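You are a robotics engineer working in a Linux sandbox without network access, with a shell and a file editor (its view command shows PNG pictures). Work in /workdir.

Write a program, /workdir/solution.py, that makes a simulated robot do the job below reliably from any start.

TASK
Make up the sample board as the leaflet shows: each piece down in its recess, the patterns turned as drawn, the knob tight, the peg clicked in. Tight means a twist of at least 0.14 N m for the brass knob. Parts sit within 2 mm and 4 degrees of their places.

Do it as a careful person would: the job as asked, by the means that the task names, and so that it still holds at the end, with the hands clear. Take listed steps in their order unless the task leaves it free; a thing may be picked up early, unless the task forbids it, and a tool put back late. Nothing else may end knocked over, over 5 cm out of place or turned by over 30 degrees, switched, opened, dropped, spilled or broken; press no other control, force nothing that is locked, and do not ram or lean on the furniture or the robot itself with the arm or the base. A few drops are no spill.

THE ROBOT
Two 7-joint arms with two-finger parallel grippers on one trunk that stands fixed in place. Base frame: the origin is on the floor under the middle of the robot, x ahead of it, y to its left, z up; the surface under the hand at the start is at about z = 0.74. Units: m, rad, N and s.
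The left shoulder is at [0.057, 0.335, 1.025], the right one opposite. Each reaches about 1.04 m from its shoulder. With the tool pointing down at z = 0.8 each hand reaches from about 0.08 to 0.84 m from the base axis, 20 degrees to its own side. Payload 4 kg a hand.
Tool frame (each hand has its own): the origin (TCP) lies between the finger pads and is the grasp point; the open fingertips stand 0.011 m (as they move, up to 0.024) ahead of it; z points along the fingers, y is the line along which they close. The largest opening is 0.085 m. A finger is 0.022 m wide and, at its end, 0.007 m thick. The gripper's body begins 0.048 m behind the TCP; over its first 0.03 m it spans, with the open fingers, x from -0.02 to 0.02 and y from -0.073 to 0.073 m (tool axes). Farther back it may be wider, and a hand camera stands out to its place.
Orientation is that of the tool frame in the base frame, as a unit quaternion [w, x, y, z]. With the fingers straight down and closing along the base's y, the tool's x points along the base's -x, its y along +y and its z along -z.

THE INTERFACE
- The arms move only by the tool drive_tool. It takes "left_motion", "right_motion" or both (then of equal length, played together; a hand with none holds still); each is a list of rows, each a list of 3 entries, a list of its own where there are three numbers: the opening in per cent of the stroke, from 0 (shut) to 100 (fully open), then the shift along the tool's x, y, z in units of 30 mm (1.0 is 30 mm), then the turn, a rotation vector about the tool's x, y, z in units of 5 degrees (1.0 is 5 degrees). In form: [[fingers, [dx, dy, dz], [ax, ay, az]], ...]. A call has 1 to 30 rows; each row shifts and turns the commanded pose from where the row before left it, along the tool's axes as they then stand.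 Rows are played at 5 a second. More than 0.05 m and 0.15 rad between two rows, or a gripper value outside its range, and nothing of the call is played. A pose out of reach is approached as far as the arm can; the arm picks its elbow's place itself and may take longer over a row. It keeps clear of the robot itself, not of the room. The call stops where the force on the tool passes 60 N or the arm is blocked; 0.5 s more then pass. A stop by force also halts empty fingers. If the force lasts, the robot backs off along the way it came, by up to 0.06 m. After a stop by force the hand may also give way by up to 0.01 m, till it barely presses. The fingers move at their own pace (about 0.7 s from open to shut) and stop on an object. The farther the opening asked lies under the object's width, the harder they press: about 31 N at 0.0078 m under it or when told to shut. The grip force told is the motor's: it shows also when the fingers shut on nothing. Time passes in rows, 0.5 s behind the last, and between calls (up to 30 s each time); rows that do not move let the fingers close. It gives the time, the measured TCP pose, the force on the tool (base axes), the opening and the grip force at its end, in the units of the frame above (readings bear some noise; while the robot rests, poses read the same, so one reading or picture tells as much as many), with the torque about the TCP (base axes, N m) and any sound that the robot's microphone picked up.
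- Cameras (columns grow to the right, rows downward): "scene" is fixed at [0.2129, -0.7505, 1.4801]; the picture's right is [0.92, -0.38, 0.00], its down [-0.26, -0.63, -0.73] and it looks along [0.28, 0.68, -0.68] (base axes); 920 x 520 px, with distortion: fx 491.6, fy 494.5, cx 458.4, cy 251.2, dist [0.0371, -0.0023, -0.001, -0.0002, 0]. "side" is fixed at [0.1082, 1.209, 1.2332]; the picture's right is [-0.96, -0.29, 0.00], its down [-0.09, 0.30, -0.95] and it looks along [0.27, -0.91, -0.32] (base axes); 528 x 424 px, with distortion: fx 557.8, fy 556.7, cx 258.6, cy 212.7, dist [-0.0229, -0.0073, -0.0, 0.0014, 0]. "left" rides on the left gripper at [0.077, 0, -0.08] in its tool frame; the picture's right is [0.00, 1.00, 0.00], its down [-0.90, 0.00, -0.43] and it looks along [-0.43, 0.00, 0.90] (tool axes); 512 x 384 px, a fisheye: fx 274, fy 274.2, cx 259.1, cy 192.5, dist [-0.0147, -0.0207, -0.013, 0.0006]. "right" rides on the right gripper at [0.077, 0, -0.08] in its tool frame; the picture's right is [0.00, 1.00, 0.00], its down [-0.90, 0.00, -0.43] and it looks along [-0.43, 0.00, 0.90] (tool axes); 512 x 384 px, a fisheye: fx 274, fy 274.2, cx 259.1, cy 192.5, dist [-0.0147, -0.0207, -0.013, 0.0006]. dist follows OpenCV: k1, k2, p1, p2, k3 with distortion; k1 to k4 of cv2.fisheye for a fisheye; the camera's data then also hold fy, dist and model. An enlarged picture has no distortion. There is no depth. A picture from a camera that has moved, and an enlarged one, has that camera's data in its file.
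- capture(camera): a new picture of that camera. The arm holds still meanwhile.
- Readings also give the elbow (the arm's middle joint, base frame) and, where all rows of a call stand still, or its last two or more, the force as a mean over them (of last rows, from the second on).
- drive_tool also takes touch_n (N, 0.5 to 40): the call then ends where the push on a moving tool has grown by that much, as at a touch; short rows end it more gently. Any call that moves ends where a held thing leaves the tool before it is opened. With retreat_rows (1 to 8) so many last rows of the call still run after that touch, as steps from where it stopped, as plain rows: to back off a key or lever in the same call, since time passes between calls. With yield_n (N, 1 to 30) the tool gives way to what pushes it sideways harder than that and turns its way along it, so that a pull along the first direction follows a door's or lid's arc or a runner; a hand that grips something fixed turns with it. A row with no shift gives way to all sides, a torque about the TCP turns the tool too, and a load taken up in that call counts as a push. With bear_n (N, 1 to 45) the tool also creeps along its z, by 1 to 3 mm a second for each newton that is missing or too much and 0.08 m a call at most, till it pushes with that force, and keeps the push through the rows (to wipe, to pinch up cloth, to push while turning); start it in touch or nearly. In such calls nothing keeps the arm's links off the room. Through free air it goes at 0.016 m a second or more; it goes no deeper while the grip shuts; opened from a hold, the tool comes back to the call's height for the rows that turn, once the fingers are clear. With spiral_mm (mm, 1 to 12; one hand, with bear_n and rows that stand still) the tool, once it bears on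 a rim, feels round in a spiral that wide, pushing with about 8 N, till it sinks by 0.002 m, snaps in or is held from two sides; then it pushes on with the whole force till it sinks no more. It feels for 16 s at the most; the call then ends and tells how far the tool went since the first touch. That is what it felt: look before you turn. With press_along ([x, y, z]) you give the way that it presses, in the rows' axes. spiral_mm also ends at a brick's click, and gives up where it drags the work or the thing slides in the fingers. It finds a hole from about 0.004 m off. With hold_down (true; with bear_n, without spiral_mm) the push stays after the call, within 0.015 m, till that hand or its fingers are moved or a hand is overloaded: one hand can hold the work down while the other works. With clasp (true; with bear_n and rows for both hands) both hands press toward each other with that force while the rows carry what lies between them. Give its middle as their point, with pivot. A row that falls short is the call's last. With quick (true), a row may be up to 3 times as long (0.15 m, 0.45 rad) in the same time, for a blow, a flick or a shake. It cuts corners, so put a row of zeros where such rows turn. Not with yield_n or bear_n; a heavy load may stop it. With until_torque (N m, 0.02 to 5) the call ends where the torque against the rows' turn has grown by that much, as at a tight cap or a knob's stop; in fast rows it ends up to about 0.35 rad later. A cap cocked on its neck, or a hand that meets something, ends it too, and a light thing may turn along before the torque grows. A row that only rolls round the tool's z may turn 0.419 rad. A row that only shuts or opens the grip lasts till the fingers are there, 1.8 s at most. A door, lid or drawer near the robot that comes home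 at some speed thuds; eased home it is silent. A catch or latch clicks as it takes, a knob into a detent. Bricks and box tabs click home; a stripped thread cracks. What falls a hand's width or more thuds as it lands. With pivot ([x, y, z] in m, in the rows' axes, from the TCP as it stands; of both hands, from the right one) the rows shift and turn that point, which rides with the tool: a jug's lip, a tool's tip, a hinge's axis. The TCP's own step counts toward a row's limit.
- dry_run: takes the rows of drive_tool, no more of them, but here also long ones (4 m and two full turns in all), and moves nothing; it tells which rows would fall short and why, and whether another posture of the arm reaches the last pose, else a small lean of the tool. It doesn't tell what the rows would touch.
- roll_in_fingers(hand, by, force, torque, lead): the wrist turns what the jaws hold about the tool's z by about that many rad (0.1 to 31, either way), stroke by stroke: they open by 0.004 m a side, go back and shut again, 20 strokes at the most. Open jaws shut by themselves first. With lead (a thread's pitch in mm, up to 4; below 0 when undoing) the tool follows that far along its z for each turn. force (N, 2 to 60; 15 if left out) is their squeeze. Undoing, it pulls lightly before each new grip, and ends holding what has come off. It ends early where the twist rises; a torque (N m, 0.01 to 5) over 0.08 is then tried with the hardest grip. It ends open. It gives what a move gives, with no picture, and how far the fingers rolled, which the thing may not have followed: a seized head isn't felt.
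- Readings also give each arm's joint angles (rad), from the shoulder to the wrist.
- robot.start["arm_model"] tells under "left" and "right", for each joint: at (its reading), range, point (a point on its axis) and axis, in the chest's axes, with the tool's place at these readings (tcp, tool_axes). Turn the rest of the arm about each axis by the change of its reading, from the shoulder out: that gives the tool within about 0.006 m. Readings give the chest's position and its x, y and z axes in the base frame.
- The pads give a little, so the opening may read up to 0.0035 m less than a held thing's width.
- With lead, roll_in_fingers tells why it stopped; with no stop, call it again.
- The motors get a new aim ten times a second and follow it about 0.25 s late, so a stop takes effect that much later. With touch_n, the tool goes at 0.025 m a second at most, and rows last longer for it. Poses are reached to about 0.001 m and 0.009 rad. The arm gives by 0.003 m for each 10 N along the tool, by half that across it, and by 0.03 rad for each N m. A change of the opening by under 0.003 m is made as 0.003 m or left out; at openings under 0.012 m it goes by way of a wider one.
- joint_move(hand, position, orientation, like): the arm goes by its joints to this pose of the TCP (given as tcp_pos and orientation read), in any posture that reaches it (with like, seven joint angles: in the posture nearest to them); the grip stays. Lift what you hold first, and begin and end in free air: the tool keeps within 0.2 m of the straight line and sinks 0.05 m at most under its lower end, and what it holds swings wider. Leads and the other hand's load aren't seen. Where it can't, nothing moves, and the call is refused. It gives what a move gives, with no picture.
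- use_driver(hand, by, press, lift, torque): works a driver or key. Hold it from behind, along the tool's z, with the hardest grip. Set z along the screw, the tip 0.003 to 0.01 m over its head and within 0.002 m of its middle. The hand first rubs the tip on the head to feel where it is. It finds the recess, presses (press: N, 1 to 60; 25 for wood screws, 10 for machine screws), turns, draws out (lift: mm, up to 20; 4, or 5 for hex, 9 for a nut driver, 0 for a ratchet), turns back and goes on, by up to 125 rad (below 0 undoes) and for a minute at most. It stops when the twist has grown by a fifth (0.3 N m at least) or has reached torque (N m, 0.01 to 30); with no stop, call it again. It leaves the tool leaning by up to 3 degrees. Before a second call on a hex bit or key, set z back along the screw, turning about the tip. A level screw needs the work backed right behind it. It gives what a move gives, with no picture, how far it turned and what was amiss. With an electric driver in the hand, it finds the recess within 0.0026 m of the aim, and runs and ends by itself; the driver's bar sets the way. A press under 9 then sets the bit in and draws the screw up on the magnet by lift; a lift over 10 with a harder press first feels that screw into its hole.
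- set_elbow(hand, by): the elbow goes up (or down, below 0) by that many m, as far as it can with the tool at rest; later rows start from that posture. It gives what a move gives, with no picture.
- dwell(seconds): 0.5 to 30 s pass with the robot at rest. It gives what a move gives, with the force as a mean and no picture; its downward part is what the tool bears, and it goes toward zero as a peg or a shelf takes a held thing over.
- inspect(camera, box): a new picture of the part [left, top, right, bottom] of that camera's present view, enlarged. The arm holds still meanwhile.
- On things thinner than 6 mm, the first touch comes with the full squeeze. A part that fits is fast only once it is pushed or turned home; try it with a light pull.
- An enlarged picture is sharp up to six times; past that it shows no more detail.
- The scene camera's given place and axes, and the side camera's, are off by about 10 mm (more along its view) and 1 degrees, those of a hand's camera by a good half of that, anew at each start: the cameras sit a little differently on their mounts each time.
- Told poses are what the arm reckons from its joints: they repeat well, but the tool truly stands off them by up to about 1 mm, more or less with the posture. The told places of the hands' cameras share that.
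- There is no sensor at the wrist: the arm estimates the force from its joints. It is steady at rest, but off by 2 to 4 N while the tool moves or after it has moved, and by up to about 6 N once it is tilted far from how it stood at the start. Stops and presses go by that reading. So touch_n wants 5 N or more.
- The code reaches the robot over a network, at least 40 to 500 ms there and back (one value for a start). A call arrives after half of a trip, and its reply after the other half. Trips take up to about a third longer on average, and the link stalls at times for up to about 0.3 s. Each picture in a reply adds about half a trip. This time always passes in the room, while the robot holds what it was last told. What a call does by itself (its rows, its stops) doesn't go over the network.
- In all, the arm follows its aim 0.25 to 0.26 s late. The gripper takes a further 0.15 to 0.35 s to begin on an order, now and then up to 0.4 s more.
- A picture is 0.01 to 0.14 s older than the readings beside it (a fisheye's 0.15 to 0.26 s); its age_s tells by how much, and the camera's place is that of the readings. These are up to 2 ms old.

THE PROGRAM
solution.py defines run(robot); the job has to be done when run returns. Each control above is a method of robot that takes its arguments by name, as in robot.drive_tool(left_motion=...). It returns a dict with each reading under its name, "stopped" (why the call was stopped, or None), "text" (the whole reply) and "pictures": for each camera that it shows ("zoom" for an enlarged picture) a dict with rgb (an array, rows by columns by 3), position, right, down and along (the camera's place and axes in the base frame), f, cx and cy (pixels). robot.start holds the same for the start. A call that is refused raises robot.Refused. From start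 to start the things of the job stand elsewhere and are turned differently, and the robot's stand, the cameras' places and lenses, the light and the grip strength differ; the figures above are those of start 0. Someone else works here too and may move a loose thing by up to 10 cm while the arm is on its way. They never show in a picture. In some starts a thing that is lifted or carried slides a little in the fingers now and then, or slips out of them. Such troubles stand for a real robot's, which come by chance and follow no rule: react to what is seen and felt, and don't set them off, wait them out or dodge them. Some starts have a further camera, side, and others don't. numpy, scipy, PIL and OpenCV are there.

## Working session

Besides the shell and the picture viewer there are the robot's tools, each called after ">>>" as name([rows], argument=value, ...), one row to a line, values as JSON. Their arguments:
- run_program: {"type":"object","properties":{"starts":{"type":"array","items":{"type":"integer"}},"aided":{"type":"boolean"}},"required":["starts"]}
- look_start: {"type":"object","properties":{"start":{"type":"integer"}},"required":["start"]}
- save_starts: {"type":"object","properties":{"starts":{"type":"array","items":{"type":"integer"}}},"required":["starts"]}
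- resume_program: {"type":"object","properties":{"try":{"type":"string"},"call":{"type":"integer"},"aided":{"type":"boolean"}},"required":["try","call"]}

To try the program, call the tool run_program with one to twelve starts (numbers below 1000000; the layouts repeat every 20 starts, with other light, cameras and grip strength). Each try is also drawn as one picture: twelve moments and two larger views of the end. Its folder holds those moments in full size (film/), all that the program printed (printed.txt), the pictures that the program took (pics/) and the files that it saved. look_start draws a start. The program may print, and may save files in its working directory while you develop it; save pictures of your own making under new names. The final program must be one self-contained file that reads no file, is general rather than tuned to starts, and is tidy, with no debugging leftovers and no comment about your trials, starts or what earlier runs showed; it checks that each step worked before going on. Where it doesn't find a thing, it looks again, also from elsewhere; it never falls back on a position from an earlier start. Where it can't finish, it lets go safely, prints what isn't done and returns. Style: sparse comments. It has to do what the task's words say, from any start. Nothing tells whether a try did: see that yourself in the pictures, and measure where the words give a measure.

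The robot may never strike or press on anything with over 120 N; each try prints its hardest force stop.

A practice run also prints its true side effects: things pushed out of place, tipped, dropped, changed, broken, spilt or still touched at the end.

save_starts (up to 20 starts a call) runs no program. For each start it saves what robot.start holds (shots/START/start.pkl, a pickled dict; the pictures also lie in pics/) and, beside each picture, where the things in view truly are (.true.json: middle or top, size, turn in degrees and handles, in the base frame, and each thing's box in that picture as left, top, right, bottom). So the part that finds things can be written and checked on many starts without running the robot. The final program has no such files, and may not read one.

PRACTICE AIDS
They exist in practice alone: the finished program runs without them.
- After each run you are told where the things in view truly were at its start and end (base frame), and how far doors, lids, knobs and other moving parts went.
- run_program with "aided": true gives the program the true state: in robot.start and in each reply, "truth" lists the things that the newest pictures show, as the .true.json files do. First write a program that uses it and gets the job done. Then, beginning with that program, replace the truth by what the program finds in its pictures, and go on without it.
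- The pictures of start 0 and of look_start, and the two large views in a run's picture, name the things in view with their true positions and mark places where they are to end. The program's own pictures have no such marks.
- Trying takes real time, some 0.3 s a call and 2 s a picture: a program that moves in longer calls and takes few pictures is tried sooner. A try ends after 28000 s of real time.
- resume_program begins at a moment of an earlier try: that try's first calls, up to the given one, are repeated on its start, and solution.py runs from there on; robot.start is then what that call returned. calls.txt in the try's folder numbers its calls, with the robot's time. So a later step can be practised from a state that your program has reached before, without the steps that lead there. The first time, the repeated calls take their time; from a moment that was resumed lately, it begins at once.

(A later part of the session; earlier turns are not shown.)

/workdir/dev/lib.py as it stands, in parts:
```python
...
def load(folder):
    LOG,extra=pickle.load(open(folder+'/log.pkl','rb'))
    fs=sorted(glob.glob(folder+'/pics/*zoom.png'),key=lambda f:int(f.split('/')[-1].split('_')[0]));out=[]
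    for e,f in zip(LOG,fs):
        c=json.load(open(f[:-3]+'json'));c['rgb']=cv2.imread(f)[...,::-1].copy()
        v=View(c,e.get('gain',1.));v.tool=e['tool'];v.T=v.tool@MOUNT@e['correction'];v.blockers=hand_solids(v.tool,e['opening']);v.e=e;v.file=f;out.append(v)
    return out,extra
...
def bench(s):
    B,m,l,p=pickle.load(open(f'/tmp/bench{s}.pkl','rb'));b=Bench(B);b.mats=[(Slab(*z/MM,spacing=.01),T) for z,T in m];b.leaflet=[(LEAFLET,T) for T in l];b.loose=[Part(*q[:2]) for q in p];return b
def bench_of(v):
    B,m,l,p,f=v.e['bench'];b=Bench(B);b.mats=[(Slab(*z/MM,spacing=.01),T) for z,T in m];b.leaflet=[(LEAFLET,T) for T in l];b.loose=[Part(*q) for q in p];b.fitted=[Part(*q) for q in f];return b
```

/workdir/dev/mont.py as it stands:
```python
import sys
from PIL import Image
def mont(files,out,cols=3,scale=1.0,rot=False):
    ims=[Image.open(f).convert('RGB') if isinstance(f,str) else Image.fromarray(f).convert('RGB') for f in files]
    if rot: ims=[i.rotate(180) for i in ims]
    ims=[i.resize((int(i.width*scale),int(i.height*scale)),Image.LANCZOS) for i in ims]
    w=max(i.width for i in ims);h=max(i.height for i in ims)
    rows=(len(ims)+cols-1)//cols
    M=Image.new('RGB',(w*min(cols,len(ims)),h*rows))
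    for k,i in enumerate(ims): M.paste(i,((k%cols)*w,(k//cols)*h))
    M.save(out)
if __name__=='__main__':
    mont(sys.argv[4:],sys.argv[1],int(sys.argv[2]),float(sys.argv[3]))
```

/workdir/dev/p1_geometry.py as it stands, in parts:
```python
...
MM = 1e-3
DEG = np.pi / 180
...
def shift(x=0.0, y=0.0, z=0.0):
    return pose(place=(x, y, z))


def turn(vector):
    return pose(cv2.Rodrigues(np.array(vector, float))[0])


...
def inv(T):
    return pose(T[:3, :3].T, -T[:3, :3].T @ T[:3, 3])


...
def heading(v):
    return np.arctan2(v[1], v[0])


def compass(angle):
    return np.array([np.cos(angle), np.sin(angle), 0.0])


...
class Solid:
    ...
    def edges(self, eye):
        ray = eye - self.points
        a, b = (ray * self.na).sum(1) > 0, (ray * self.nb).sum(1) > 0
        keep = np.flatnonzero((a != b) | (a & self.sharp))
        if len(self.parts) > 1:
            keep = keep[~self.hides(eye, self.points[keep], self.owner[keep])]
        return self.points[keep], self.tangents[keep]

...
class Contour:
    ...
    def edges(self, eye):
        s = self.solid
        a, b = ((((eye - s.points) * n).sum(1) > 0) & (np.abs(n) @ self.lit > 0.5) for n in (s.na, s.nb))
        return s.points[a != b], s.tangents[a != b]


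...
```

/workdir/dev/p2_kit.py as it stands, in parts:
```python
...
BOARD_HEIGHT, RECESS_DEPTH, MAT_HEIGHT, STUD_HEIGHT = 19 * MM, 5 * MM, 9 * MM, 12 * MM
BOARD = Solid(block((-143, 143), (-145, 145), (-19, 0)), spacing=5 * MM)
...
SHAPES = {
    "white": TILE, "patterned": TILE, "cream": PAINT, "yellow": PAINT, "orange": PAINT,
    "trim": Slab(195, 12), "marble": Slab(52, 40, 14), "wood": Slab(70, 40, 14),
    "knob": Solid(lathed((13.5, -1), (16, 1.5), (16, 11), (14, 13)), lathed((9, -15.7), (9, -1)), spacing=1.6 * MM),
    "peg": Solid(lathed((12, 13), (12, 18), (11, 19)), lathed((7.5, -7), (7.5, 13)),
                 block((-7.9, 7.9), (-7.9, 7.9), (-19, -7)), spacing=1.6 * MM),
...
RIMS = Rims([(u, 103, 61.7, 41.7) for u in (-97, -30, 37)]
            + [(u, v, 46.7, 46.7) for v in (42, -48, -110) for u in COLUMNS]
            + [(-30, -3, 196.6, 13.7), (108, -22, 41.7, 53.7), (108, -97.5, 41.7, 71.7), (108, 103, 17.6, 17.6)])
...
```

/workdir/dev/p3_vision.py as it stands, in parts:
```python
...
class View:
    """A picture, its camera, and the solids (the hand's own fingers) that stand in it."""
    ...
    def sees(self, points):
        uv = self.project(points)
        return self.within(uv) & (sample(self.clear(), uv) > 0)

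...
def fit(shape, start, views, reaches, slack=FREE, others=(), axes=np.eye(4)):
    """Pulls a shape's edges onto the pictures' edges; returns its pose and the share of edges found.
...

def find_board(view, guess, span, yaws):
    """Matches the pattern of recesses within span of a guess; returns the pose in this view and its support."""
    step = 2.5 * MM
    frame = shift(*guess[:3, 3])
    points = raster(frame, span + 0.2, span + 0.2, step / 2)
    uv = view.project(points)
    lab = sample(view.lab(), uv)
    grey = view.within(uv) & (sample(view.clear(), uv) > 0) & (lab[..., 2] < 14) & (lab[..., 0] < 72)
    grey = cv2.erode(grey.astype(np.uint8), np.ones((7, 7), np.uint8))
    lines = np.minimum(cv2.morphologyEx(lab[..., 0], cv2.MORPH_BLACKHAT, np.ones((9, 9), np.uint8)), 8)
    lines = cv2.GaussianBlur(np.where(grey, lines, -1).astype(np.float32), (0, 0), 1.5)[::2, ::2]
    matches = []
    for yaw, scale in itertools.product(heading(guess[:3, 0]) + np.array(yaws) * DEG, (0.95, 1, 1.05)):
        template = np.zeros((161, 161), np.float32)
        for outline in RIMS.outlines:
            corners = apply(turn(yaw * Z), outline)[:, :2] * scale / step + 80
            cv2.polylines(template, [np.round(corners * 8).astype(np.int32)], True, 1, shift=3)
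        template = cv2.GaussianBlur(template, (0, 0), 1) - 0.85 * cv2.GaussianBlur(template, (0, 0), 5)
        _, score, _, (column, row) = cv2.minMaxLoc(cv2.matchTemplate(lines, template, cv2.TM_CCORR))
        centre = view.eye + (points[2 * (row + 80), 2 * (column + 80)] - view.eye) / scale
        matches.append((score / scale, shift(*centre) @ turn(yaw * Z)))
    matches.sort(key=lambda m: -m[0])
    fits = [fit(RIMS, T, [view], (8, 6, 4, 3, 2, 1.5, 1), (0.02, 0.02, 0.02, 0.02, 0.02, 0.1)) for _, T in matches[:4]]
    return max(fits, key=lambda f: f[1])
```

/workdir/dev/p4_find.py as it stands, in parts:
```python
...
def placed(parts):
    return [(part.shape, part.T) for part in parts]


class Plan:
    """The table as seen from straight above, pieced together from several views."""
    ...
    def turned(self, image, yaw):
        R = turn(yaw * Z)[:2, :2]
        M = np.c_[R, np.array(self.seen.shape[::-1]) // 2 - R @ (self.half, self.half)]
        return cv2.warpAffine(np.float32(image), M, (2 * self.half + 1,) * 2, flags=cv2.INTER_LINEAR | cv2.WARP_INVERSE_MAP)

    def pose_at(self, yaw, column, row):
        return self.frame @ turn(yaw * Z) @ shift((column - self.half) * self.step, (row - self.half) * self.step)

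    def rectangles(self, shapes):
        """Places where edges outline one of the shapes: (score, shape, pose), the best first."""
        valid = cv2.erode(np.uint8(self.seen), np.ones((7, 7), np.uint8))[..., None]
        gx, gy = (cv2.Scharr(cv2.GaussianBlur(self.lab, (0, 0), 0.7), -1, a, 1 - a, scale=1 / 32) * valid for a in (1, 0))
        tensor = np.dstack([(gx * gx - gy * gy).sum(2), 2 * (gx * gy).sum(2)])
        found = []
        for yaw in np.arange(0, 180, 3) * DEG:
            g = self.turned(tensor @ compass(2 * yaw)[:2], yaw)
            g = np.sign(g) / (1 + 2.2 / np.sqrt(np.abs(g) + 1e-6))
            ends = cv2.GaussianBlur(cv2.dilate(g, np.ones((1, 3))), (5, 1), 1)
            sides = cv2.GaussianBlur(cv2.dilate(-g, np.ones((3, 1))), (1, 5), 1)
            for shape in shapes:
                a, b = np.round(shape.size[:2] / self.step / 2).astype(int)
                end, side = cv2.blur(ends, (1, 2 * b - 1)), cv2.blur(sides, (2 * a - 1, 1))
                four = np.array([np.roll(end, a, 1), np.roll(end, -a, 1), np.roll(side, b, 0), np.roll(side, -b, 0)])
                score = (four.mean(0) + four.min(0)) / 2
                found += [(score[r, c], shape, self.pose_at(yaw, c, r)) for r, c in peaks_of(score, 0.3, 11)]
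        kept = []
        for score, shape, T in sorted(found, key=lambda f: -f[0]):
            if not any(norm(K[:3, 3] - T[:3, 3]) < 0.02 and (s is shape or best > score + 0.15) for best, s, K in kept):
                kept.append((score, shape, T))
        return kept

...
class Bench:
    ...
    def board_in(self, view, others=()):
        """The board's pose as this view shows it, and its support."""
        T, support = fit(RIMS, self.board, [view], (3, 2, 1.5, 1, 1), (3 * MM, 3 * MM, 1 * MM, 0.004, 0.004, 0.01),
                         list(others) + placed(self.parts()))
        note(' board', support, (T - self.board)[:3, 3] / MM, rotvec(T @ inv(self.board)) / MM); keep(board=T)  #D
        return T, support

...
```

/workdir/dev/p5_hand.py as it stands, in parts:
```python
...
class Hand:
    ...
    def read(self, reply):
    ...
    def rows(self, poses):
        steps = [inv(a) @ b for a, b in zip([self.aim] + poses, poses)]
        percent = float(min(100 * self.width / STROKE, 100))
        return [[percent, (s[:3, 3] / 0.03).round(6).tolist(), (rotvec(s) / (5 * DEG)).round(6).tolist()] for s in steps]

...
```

```bash
cd /workdir/dev; export OMP_NUM_THREADS=1 OPENBLAS_NUM_THREADS=1; mkdir -p old/v10 && cp p*.py old/v10/; python3 - <<'E'
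import re
def sub(f,a,b,n=1):
    s=open(f).read(); assert s.count(a)>=1,(f,a); open(f,'w').write(s.replace(a,b,n))
s=open('p3_vision.py').read(); i=s.index('def find_board'); open('p3_vision.py','w').write(s[:i])
s=open('p4_find.py').read(); i=s.index('    def rectangles'); j=s.index('            for shape in shapes:')
s=s[:i]+'''    def edges(self, yaws):
        """For each turn of the plan, the strength of the edges that run along its columns and along its rows."""
        valid = cv2.erode(np.uint8(self.seen), np.ones((7, 7), np.uint8))[..., None]
        gx, gy = (cv2.Scharr(cv2.GaussianBlur(self.lab, (0, 0), 0.7), -1, a, 1 - a, scale=1 / 32) * valid for a in (1, 0))
        tensor = np.dstack([(gx * gx - gy * gy).sum(2), 2 * (gx * gy).sum(2)])
        for yaw in np.array(yaws) * DEG:
            g = self.turned(tensor @ compass(2 * yaw)[:2], yaw)
            g = np.sign(g) / (1 + 2.2 / np.sqrt(np.abs(g) + 1e-6))
            yield (yaw, cv2.GaussianBlur(cv2.dilate(g, np.ones((1, 3))), (5, 1), 1),
                   cv2.GaussianBlur(cv2.dilate(-g, np.ones((3, 1))), (1, 5), 1))

    def boards(self, yaws):
        """Places where edges follow the board's outline and recesses: (score, pose), the best first."""
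        half = round(0.15 / self.step)
        lines = np.zeros((2, 2 * half + 1, 2 * half + 1), np.float32)
        for u, v, width, height in [*RIMS.rectangles, (0, 0, *BOARD.size[:2])]:
            (left, right), (low, high) = np.int32(np.round(
                (np.c_[[u, v]] + np.outer((width, height), (-0.5, 0.5))) / self.step + half))
            lines[0, low:high, [left, right]] = lines[1, [low, high], left:right] = 1
        found = []
        for yaw, *edges in self.edges(yaws):
            scores = [cv2.matchTemplate(np.maximum(e, 0), m, cv2.TM_CCOEFF) / m.sum() for e, m in zip(edges, lines)]
            _, score, _, (column, row) = cv2.minMaxLoc(sum(scores) / 2)
            found.append((score, self.pose_at(yaw, column + half, row + half)))
        return sorted(found, key=lambda f: -f[0])

    def rectangles(self, shapes):
        """Places where edges outline one of the shapes: (score, shape, pose), the best first."""
        found = []
        for yaw, ends, sides in self.edges(range(0, 180, 3)):
'''+s[j:]
open('p4_find.py','w').write(s)
E
cat > t35.py <<'E'
exec(open('/workdir/dev/lib.py').read())
def fb(view,guess,span,yaws,fitted=()):
    c=Plan([view],guess,span+.2,span+.2).boards(yaws)
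    fits=[(*fit(RIMS,T,[view],(6,4,3,2,1.5,1),(0.02,0.02,0.02,0.02,0.02,0.1),[(s,T@P) for s,P in fitted]),sc) for sc,T in c[:3]]
    return max(fits,key=lambda f:f[1])
guess = shift(0.5, 0, 0.74 + BOARD_HEIGHT) @ turn(-90 * DEG * Z)
if 'a' in sys.argv:
  for s in range(20):
    st=pickle.load(open(f'/workdir/shots/{s}/start.pkl','rb'));b=bench(s);o=[]
    for h in('left','right'):
        t=time.time();T,su,sc=fb(View(st['pictures'][h]),guess,.15,range(-40,41,2))
        o+=[(T-b.board)[:3,3]/MM,round(su,2),round(sc,2)]
    print(s,*o,round(time.time()-t,1),b.board[:3,3]/MM,round(heading(b.board[:3,0])/DEG))
if 'b' in sys.argv:
  for f in ('010_start4','010_start0'):
    V,_=load('/workdir/runs/'+f)
    for v in V:
        if not v.e['bench'] or v.e['tag'] not in('near','hover','cal'): continue
        b=bench_of(v)
        if not v.sees(b.board[None,:3,3])[0] and v.e['tag']=='near': continue
        F=[(s,inv(b.board)@P) for s,P in placed(b.fitted)]
        if v.e['tag']=='hover': v.blockers=v.blockers+[(SHAPES[v.e['kind']],v.e['fit'])]
        t=time.time();T,su,sc=fb(v,b.board,.11,(0,),F)
        print(f[-2:],round(v.e['time']),v.e['tag'],len(b.fitted),(T-b.board)[:3,3]/MM,round(su,2),round(sc,2),round(b.board_in(v)[1],2),round(time.time()-t,2))
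E
python3 t35.py a b
```

```text
0 [ 2.04  7.95 -4.78] 0.6 0.29 [  6.57  -3.07 -11.12] 0.7 0.22 1.8 [488.84  -9.45 759.  ] -90
1 [-1.2  -2.01 -2.61] 0.61 0.24 [-3.79  1.54  9.41] 0.68 0.22 0.8 [452.08  32.53 759.1 ] -89
2 [-0.01  5.21 -3.91] 0.52 0.23 [ 3.53 -3.77  1.15] 0.66 0.34 0.9 [467.39  36.68 759.6 ] -92
3 [-8.8   2.21  1.57] 0.44 0.3 [-2.98  0.31  7.15] 0.6 0.36 0.8 [579.28 -60.14 758.9 ] -83
4 [3.4  0.46 1.64] 0.56 0.36 [ 1.26 -0.11 -5.44] 0.61 0.28 1.0 [538.63  40.74 758.9 ] -90
5 [-8.06  2.04 11.72] 0.6 0.3 [-2.89 -2.86  4.74] 0.65 0.39 0.9 [488.44 -60.6  759.1 ] -90
6 [5.6  0.71 6.27] 0.5 0.3 [-9.52  7.15  2.75] 0.66 0.27 0.9 [488.25  22.77 759.4 ] -90
7 [ 1.4  -5.03  1.89] 0.57 0.32 [-7.86 -2.23 -9.22] 0.55 0.29 1.2 [537.31 -60.36 758.7 ] -90
8 [-3.54 -1.79  5.32] 0.68 0.23 [ 1.38 -3.91 -3.2 ] 0.69 0.29 1.0 [435.   -14.06 758.8 ] -87
9 [ 5.44  6.9  -2.63] 0.59 0.31 [-3.42  5.97 -0.77] 0.55 0.28 1.2 [539.21 -59.9  759.2 ] -90
10 [-1.74 -4.29 -1.07] 0.64 0.25 [-7.69 -0.9   4.54] 0.63 0.35 0.9 [ 423.69 -104.07  759.  ] -87
11 [-6.24  3.87  6.86] 0.46 0.24 [ 4.74 -5.54 -4.72] 0.69 0.34 1.0 [565.5  -61.48 758.2 ] -89
12 [-13.44  -0.33  12.22] 0.55 0.34 [-0.37  1.26 -3.75] 0.8 0.28 0.9 [465.71 -75.51 759.  ] -90
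13 [-5.97  9.12 -7.12] 0.69 0.27 [-3.84 -3.04  9.91] 0.58 0.27 0.8 [487.24  39.94 758.9 ] -90
14 [ -1.52   0.1  -11.42] 0.71 0.29 [-7.43  1.27  4.08] 0.75 0.37 0.8 [539.1   40.48 759.2 ] -90
15 [-4.34  1.48  3.12] 0.63 0.25 [ 5.47 -2.04  6.83] 0.63 0.32 0.9 [487.84 -59.15 759.2 ] -90
16 [  0.09   4.4  -10.62] 0.29 0.19 [-0.92 -3.38  6.14] 0.55 0.32 1.5 [614.81  49.33 759.  ] -93
17 [-5.04 -1.7   8.64] 0.56 0.3 [13.83  3.79 -5.74] 0.61 0.29 0.8 [437.26 -60.74 759.1 ] -90
18 [-10.01  -4.44  16.26] 0.64 0.27 [-2.57  3.74 -0.55] 0.65 0.31 1.1 [487.76 -10.43 758.6 ] -90
19 [  1.76   2.77 -13.16] 0.42 0.2 [-5.03 -0.27 -7.24] 0.6 0.31 1.3 [588.16  -9.96 759.  ] -90
t4 6 cal 0 [ 2.01  1.34 -5.1 ] 0.94 0.24 0.9 0.16
t4 9 cal 0 [-1.99 -5.51 -5.95] 0.96 0.14 0.29 0.16
t4 12 cal 0 [-7.38 -1.65 -5.84] 0.97 0.17 0.1 0.17
t4 15 cal 0 [-3.43  3.64 -5.73] 0.96 0.23 0.28 0.16
t4 45 cal 0 [6.62 2.46 0.37] 0.95 0.24 0.43 0.16
t4 48 cal 0 [-1.92  6.89  1.3 ] 0.97 0.24 0.63 0.17
t4 51 cal 0 [-4.81 -1.37  1.56] 0.97 0.21 0.41 0.16
t4 54 cal 0 [ 3.44 -5.22  1.32] 0.96 0.23 0.1 0.15
t4 149 hover 0 [-0.81  0.13 -0.6 ] 0.82 0.19 0.82 0.18
t4 177 hover 1 [-1.05 -0.14 -0.38] 0.88 0.11 0.88 0.16
t4 182 hover 1 [-1.25 -0.16 -0.45] 0.86 0.1 0.86 0.17
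t4 202 hover 2 [0.11 0.19 0.32] 0.74 0.14 0.76 0.17
t4 221 hover 3 [-0.58  0.49 -0.41] 0.78 0.14 0.77 0.17
t4 240 hover 4 [-0.24  0.28 -0.4 ] 0.82 0.12 0.82 0.17
t4 262 hover 5 [-0.15  0.07 -0.55] 0.79 0.12 0.79 0.16
t4 284 hover 6 [-0.09  0.4  -0.21] 0.72 0.19 0.72 0.19
t4 306 hover 7 [-0.97 -1.33 -0.51] 0.73 0.17 0.73 0.2
t4 328 hover 8 [-1.15 -0.68 -0.72] 0.56 0.17 0.55 0.2
t4 350 hover 9 [-0.99 -1.08 -0.26] 0.69 0.05 0.69 0.18
t4 374 hover 10 [-0.12  0.73  0.26] 0.69 0.1 0.73 0.21
t4 394 hover 11 [0.14 0.65 0.35] 0.78 0.11 0.77 0.19
t4 412 hover 12 [-0.02  0.44  0.14] 0.76 0.15 0.7 0.19
t4 434 hover 13 [-0.4  -0.02 -0.14] 0.76 0.13 0.76 0.2
t4 452 hover 14 [-0.72  3.02 -0.17] 0.63 0.14 0.61 0.19
t4 457 hover 14 [-0.72  2.21 -0.04] 0.62 0.14 0.62 0.19
t4 462 hover 14 [-0.34  3.01  0.18] 0.64 0.14 0.61 0.2
t4 466 hover 14 [-0.65  2.37 -0.  ] 0.57 0.14 0.56 0.2
t4 491 hover 15 [-1.18 -1.18 -0.15] 0.65 0.16 0.45 0.2
t4 510 hover 16 [ 0.08 -1.07  0.64] 0.67 0.09 0.68 0.17
t4 530 hover 17 [-0.51 -0.82 -0.74] 0.52 0.1 0.61 0.19
t4 578 hover 18 [  90.73 -129.05    2.17] 0.42 0.03 0.9 0.2
t4 583 hover 18 [  90.59 -129.      2.23] 0.41 0.03 0.86 0.2
t4 588 hover 18 [  90.83 -129.03    1.24] 0.42 0.03 0.84 0.24
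t4 593 hover 18 [  12.65 -128.34    2.87] 0.32 0.03 0.83 0.22
t4 597 hover 18 [  13.16 -128.58   -3.58] 0.34 0.03 0.85 0.22
t4 602 hover 18 [  13.58 -128.57   -3.87] 0.33 0.03 0.83 0.23
t4 609 hover 18 [-100.95 -226.79    1.36] 0.09 0.01 0.0 0.2
t4 634 hover 18 [  90.64 -129.37    2.06] 0.42 0.03 0.84 0.22
t4 639 hover 18 [  90.75 -129.26    1.72] 0.46 0.03 0.87 0.23
t4 644 hover 18 [  90.6  -129.2     1.19] 0.42 0.03 0.86 0.21
t4 649 hover 18 [  90.52 -129.17    2.23] 0.45 0.03 0.86 0.21
t4 653 hover 18 [  90.61 -129.96    2.17] 0.35 0.03 0.84 0.21
t4 658 hover 18 [  90.4  -129.24    1.74] 0.46 0.03 0.82 0.21
t4 665 hover 18 [-104.19 -228.28    5.85] 0.15 0.01 0.0 0.2
t4 688 hover 18 [ 108.43 -224.82    2.15] 0.45 0.03 0.64 0.17
t4 915 near 19 [-2.93  0.98  2.12] 0.83 0.21 0.77 0.17
t4 950 hover 19 [-131.98 -234.59    0.27] 0.12 0.05 0.0 0.16
t4 978 hover 19 [ 164.46 -131.61    2.41] 0.27 0.04 0.69 0.17
t0 5 cal 0 [  1.12   0.22 -11.34] 0.94 0.17 0.19 0.11
t0 8 cal 0 [-11.39  -5.98 -11.51] 0.97 0.12 0.13 0.11
t0 10 cal 0 [-16.48   5.51 -11.46] 0.97 0.11 0.21 0.1
t0 13 cal 0 [ -5.89  10.74 -12.04] 0.96 0.18 0.24 0.11
t0 40 cal 0 [ 5.59  7.21 -5.04] 0.94 0.21 0.31 0.11
t0 42 cal 0 [-5.52  3.46 -3.86] 0.96 0.21 0.22 0.11
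t0 45 cal 0 [-2.13 -5.76 -4.37] 0.96 0.17 0.28 0.1
t0 48 cal 0 [ 8.5  -3.83 -4.64] 0.95 0.19 0.17 0.11
t0 130 hover 0 [0.08 0.08 0.76] 0.82 0.19 0.81 0.12
t0 150 hover 1 [-0.99 -0.17 -0.37] 0.75 0.08 0.75 0.12
t0 154 hover 1 [-1.43 -1.06 -0.66] 0.74 0.08 0.74 0.11
t0 171 hover 2 [ 0.1  49.98  0.48] 0.66 0.15 0.84 0.13
t0 193 hover 3 [-1.25 -0.66 -0.55] 0.8 0.1 0.8 0.13
t0 212 hover 4 [-1.19 -0.6  -0.59] 0.77 0.11 0.73 0.12
t0 230 hover 5 [-0.56 -1.39 -0.9 ] 0.6 0.11 0.58 0.11
t0 247 hover 6 [-0.81 -1.72 -0.74] 0.81 0.14 0.78 0.12
t0 252 hover 6 [-1.16 -1.62 -1.35] 0.8 0.13 0.75 0.13
t0 272 hover 7 [0.17 0.01 0.09] 0.68 0.16 0.68 0.14
t0 296 hover 8 [-0.4  -1.3  -1.39] 0.72 0.16 0.72 0.11
t0 319 hover 9 [-1.09 -1.25 -1.19] 0.69 0.06 0.67 0.11
t0 343 hover 10 [-0.18 -0.03  0.41] 0.77 0.1 0.77 0.16
t0 362 hover 11 [ -0.32 -49.84  -0.24] 0.45 0.06 0.72 0.16
t0 379 hover 12 [0.42 1.13 0.66] 0.64 0.13 0.63 0.15
t0 402 hover 13 [-0.9  -0.88 -1.53] 0.74 0.15 0.69 0.13
t0 418 hover 14 [-0.61 -1.6  -1.98] 0.61 0.16 0.5 0.12
t0 436 hover 15 [-1.96 -1.4  -1.31] 0.69 0.09 0.65 0.12
t0 458 hover 16 [-0.16 -0.37 -0.92] 0.55 0.08 0.5 0.11
t0 463 hover 16 [ 0.54 -0.79  0.59] 0.72 0.07 0.66 0.14
t0 467 hover 16 [ 0.28 -0.31 -0.09] 0.59 0.08 0.59 0.16
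t0 490 hover 17 [ 0.02 -2.2   0.02] 0.6 0.09 0.64 0.14
t0 494 hover 17 [-0.53 -1.7  -0.13] 0.61 0.09 0.64 0.14
t0 520 hover 18 [-128.2  -209.24    1.26] 0.17 0.02 0.0 0.14
t0 553 hover 18 [-288.49  290.51   -0.  ] 0.0 0.0 0.0 0.08
t0 580 hover 18 [  13.76 -129.29    2.9 ] 0.33 0.03 0.79 0.17
t0 584 hover 18 [  89.23 -130.76    1.76] 0.25 0.03 0.72 0.14
t0 589 hover 18 [  89.45 -129.28    2.25] 0.33 0.03 0.77 0.18
t0 593 hover 18 [  89.8  -128.98    1.06] 0.39 0.03 0.73 0.2
t0 598 hover 18 [  90.02 -129.19    0.87] 0.27 0.03 0.76 0.17
t0 602 hover 18 [  89.06 -129.55    0.69] 0.39 0.03 0.76 0.16
t0 609 hover 18 [-288.49  290.51   -0.  ] 0.0 0.0 0.0 0.07
t0 632 hover 18 [  90.67 -122.6    -5.75] 0.22 0.03 0.77 0.12
t0 849 hover 19 [  63.15 -144.75   -0.26] 0.26 0.02 0.78 0.12
```

```bash
cd /workdir/runs; awk '$1>=168 && $1<=190 || $1>=440 && $1<=475' 010_start4/notes.txt | cut -c1-150; echo; awk '$1>=140 && $1<=160 || $1>=238 && $1<=258 || $1>=448 && $1<=500' 010_start0/notes.txt | cut -c1-150; echo;  awk '$1>=690 && $1<=750' 010_start7/notes.txt | cut -c1-150
```

```text
  168  refind 0.89 [ 1.5  0.9 -0.8] 0.40 0.03
  174  grip False 44.90 [-0.1  1.  -1.8] [-0.6 -0.3  0. ] 0.00
  177  held 0.93 [-0.9  0.4  0.7] [-0.1  1.6  0.2]
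  177  board 0.96 [-1.  -0.1 -0.5] [-1.4 -0.7 -1.1]
  181  touch True [-0.5 -0.3  4.7] [ 0.   0.2 -0. ]
  182  held 0.93 [-0.  -0.   0.1] [-0.1 -1.1 -0. ]
  182  board 0.95 [-1.2 -0.1 -0.5] [-0.9 -0.5 -1.4]
  186  touch True [-0.1  0.3  0.1] [-0.1 -0.2  0.1]
  188  board 0.87 [-1.5 -0.3 -0.3] [-0.4 -0.5 -0. ]
  188  seated 0.89 [-0.2 -0.4 -0. ] 0.25 0.44 True
  188 PICK left white [571.6 338.  756.4] lean 0 0.00
  440  board 0.74 [-0.4  0.2 -0.4] [-0.3  0.4 -1.2]
  440  seated 0.89 [ 0.1 -0.6 -0.2] -0.04 0.38 True
  440 PICK left patterned [381.  324.  756.1] lean 0 0.00
  444  refind 0.92 [ 0.6  0.8 -0.5] 0.33 0.32
  450  grip False 44.90 [-0.4  0.4 -0.6] [1.  0.2 1. ] 0.00
  452  held 0.90 [-0.4 -0.6  0.2] [0.2 1.7 0. ]
  452  board 0.74 [-0.6  0.9 -0.1] [ 0.2 -0.2  0.5]
  456  touch True [0.6 0.3 4. ] [ 0.1  0.1 -0.2]
  457  held 0.84 [-0.2 -0.  -0. ] [-0.2 -0.2 -0.3]
  457  board 0.73 [-0.5  0.8  0. ] [ 0.2 -0.1  0.7]
  461  touch True [ 0.3 -0.3  4. ] [-0.1  0.2  0.1]
  462  held 0.86 [ 0.2 -0.  -0.2] [0.4 0.6 0.3]
  462  board 0.73 [-0.3  0.7  0.2] [-0.5 -0.7  1.2]
  465  touch True [-0.1 -0.6  4.1] [ 0.3 -0.3 -0.2]
  466  held 0.82 [-0.2  0.1  0.1] [-1.  -0.6 -0.4]
  466  board 0.67 [-0.6  0.8 -0. ] [-0.9 -0.4 -0.2]
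  471  touch True [0.5 0.1 0.3] [-0.1  0.1  0.3]
  474  board 0.77 [-0.2  0.2  0.3] [0.6 0.6 0.4]
  474  seated 0.90 [ 0.3  0.3 -0.7] -0.50 0.51 True

  142  refind 0.92 [ 0.5  0.1 -1.2] 1.03 0.29
  146  grip False 45.30 [ 2.  -1.1  0.2] [ 0.2 -0.5 -0.2] 0.00
  150  held 0.91 [-0.1 -0.5 -0.2] [0.3 1.3 0.3]
  150  board 0.91 [-1.  -0.2 -0.1] [ 0.3  0.2 -0.9]
  153  touch True [0.5 0.1 2.9] [-0.1  0.1 -0.2]
  154  held 0.91 [-0.2  0.   0.4] [-0.2 -0.1 -0.1]
  154  board 0.90 [-1.4 -1.  -0.5] [ 0.5 -0.1 -2.6]
  157  touch True [0.6 0.2 0.6] [ 0.1 -0.   0.1]
  160  board 0.80 [-1.  -0.5 -0.4] [-0.6  0.3  0.1]
  160  seated 0.90 [-0.4  0.1  0.5] 0.70 0.35 True
  160 PICK left white [450.8 305.5 756.7] lean 0 0.00
  240  refind 0.79 [-2.6 -1.2 -0.7] 0.08 0.75
  244  grip False 44.90 [1.  2.  0.8] [0.3 0.3 0.1] 0.00
  247  held 0.91 [3.1 0.1 1.7] [0.3 1.8 0. ]
  247  board 0.85 [-0.8 -1.7 -0.7] [ 0.6 -0.7  1.6]
  251  touch True [-0.4 -0.1  3.4] [-0.3 -0.2 -0. ]
  252  held 0.90 [ 0.7 -0.  -1.1] [-0.2 -2.9 -0.1]
  252  board 0.85 [-1.1 -1.6 -1.2] [0.5 0.2 1.3]
  255  touch True [0.6 0.5 1.4] [0.2 0.3 0.1]
  258  board 0.81 [-0.8 -1.7 -0.5] [ 0.1 -0.5  1.9]
  258  seated 0.91 [ 0.4  0.6 -0.2] -0.08 0.22 True
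  451  refind 0.82 [ 2.8 -0.3  0.7] 0.35 0.21
  456  grip False 52.00 [ 1.2 -0.5  0. ] [ 1.6 -0.5  0. ] 0.00
  458  held 0.71 [ 0.2 -0.2  0.5] [-6.2 -1.  -4.6]
  458  board 0.66 [-0.1 -0.7 -0.6] [ 0.8 -0.2 -1.7]
  462  touch True [ 0.4 -0.5  4.9] [-0.1  0.2  0.5]
  463  held 0.80 [ 0.7 -1.  -0.7] [4.3 0.6 2.9]
  463  board 0.77 [ 0.5 -0.7  0.6] [-1.3 -0.1 -1.4]
  466  touch True [-0.4 -0.5  3.3] [ 0.2 -0.6 -0.2]
  467  held 0.69 [-3.6  1.5  3.9] [-2.2 -3.3 -1.1]
  467  board 0.71 [ 0.2 -0.2  0.1] [-0.3  0.2 -0.5]
  471  touch True [0.7 0.1 1.8] [-0.3  0.4 -0. ]
  473  board 0.73 [ 0.5 -0.4  0.3] [-0.3 -0.2 -1.9]
  473  seated 0.67 [ 1.  -0.6 -1.8] 1.07 5.96 True
  478 PICK right wood [ 602.9 -446.1  756.2] lean 0 0.00
  481  refind 0.90 [ 1.5 -1.7  0.1] 0.23 0.22
  486  grip False 40.00 [1.3 2.1 2.3] [0.6 0.3 0.9] 0.00
  490  held 0.71 [-0.6 -0.1  0.5] [ 0.1  0.2 -0. ]
  490  board 0.81 [ 0.  -2.1 -0.1] [-0.1 -0.4 -0.6]
  493  touch True [ 0.5 -0.6  3.8] [-0.1 -0.1 -0.2]
  494  held 0.71 [ 0.4  0.  -0.2] [ 0.1 -0.2 -0. ]
  494  board 0.82 [-0.5 -1.6 -0.4] [ 0.2 -0.6  1.2]
  498  touch True [-0.1  0.4 -0.2] [-0.1  0.1  0.3]
  500  board 0.62 [-0.6  1.  -0.2] [ 0.1 -0.4 -1.3]
  500  seated 0.95 [-0.3 -2.6 -1. ] -0.84 0.17 True

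  690  held 0.93 [-0.2  0.3  0.3] [-0.1  0.5  0.4]
  690  board 0.91 [-0.2 -0.3  0.4] [ 0.4  0.9 -1.3]
  695  touch True [0.3 0.3 0.2] [ 0.1  0.  -0.2]
  698  board 0.89 [-0.2 -0.6  0.3] [0.8 0.3 0.1]
  698  seated 0.93 [ 0.2 -0.4  0.6] 0.69 0.31 True
  698 PICK left orange [568.2 392.9 753.1] lean -10 1.00
  701  refind 0.92 [-0.7 -0.2  0. ] 15.17 14.01
  707  grip False 40.60 [0.  2.5 1.2] [-0.4 -0.1 -0.9] 0.00
  711  held 0.92 [ 0.2  0.1 -1.1] [-2.3  0.8 -0.3]
  711  board 0.84 [-0.  -0.1  0.2] [ 0.7  1.2 -1.6]
  711 TROUBLE the orange has slid too far in the fingers
  711 SET DOWN orange [528.5 332.4 754.9] 0.00
  716  held 0.93 [-0.2  0.1  0. ] [-0.2  0.3 -0. ]
  720  touch [ 0.4 -0.2  0.5]
  723 PICK left orange [528.5 332.4 754.9] lean -10 1.00
  725  refind 0.96 [1.1 0.1 0.2] 0.00 0.04
  730  grip False 40.20 [ 0.1 -0.2  1.1] [-0.5 -0.6 -0.8] 0.00
  734  held 0.94 [-0.9  0.5  0.4] [-0.2  0.2  0.2]
  734  board 0.85 [0.  0.1 0.1] [ 0.2  1.8 -1.5]
  739  touch True [-0.4 -0.4  0.4] [0.  0.1 0.1]
  742  board 0.89 [ 0.1 -0.1  0.3] [-0.3  0.3 -0.9]
  742  seated 0.93 [-0.5  0.5  0.2] 0.25 0.01 True
  742 PICK left patterned [510.  122.5 755.5] lean 0 0.00
  747  refind 0.93 [-0.1 -0.2 -0.5] 0.42 0.20
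```

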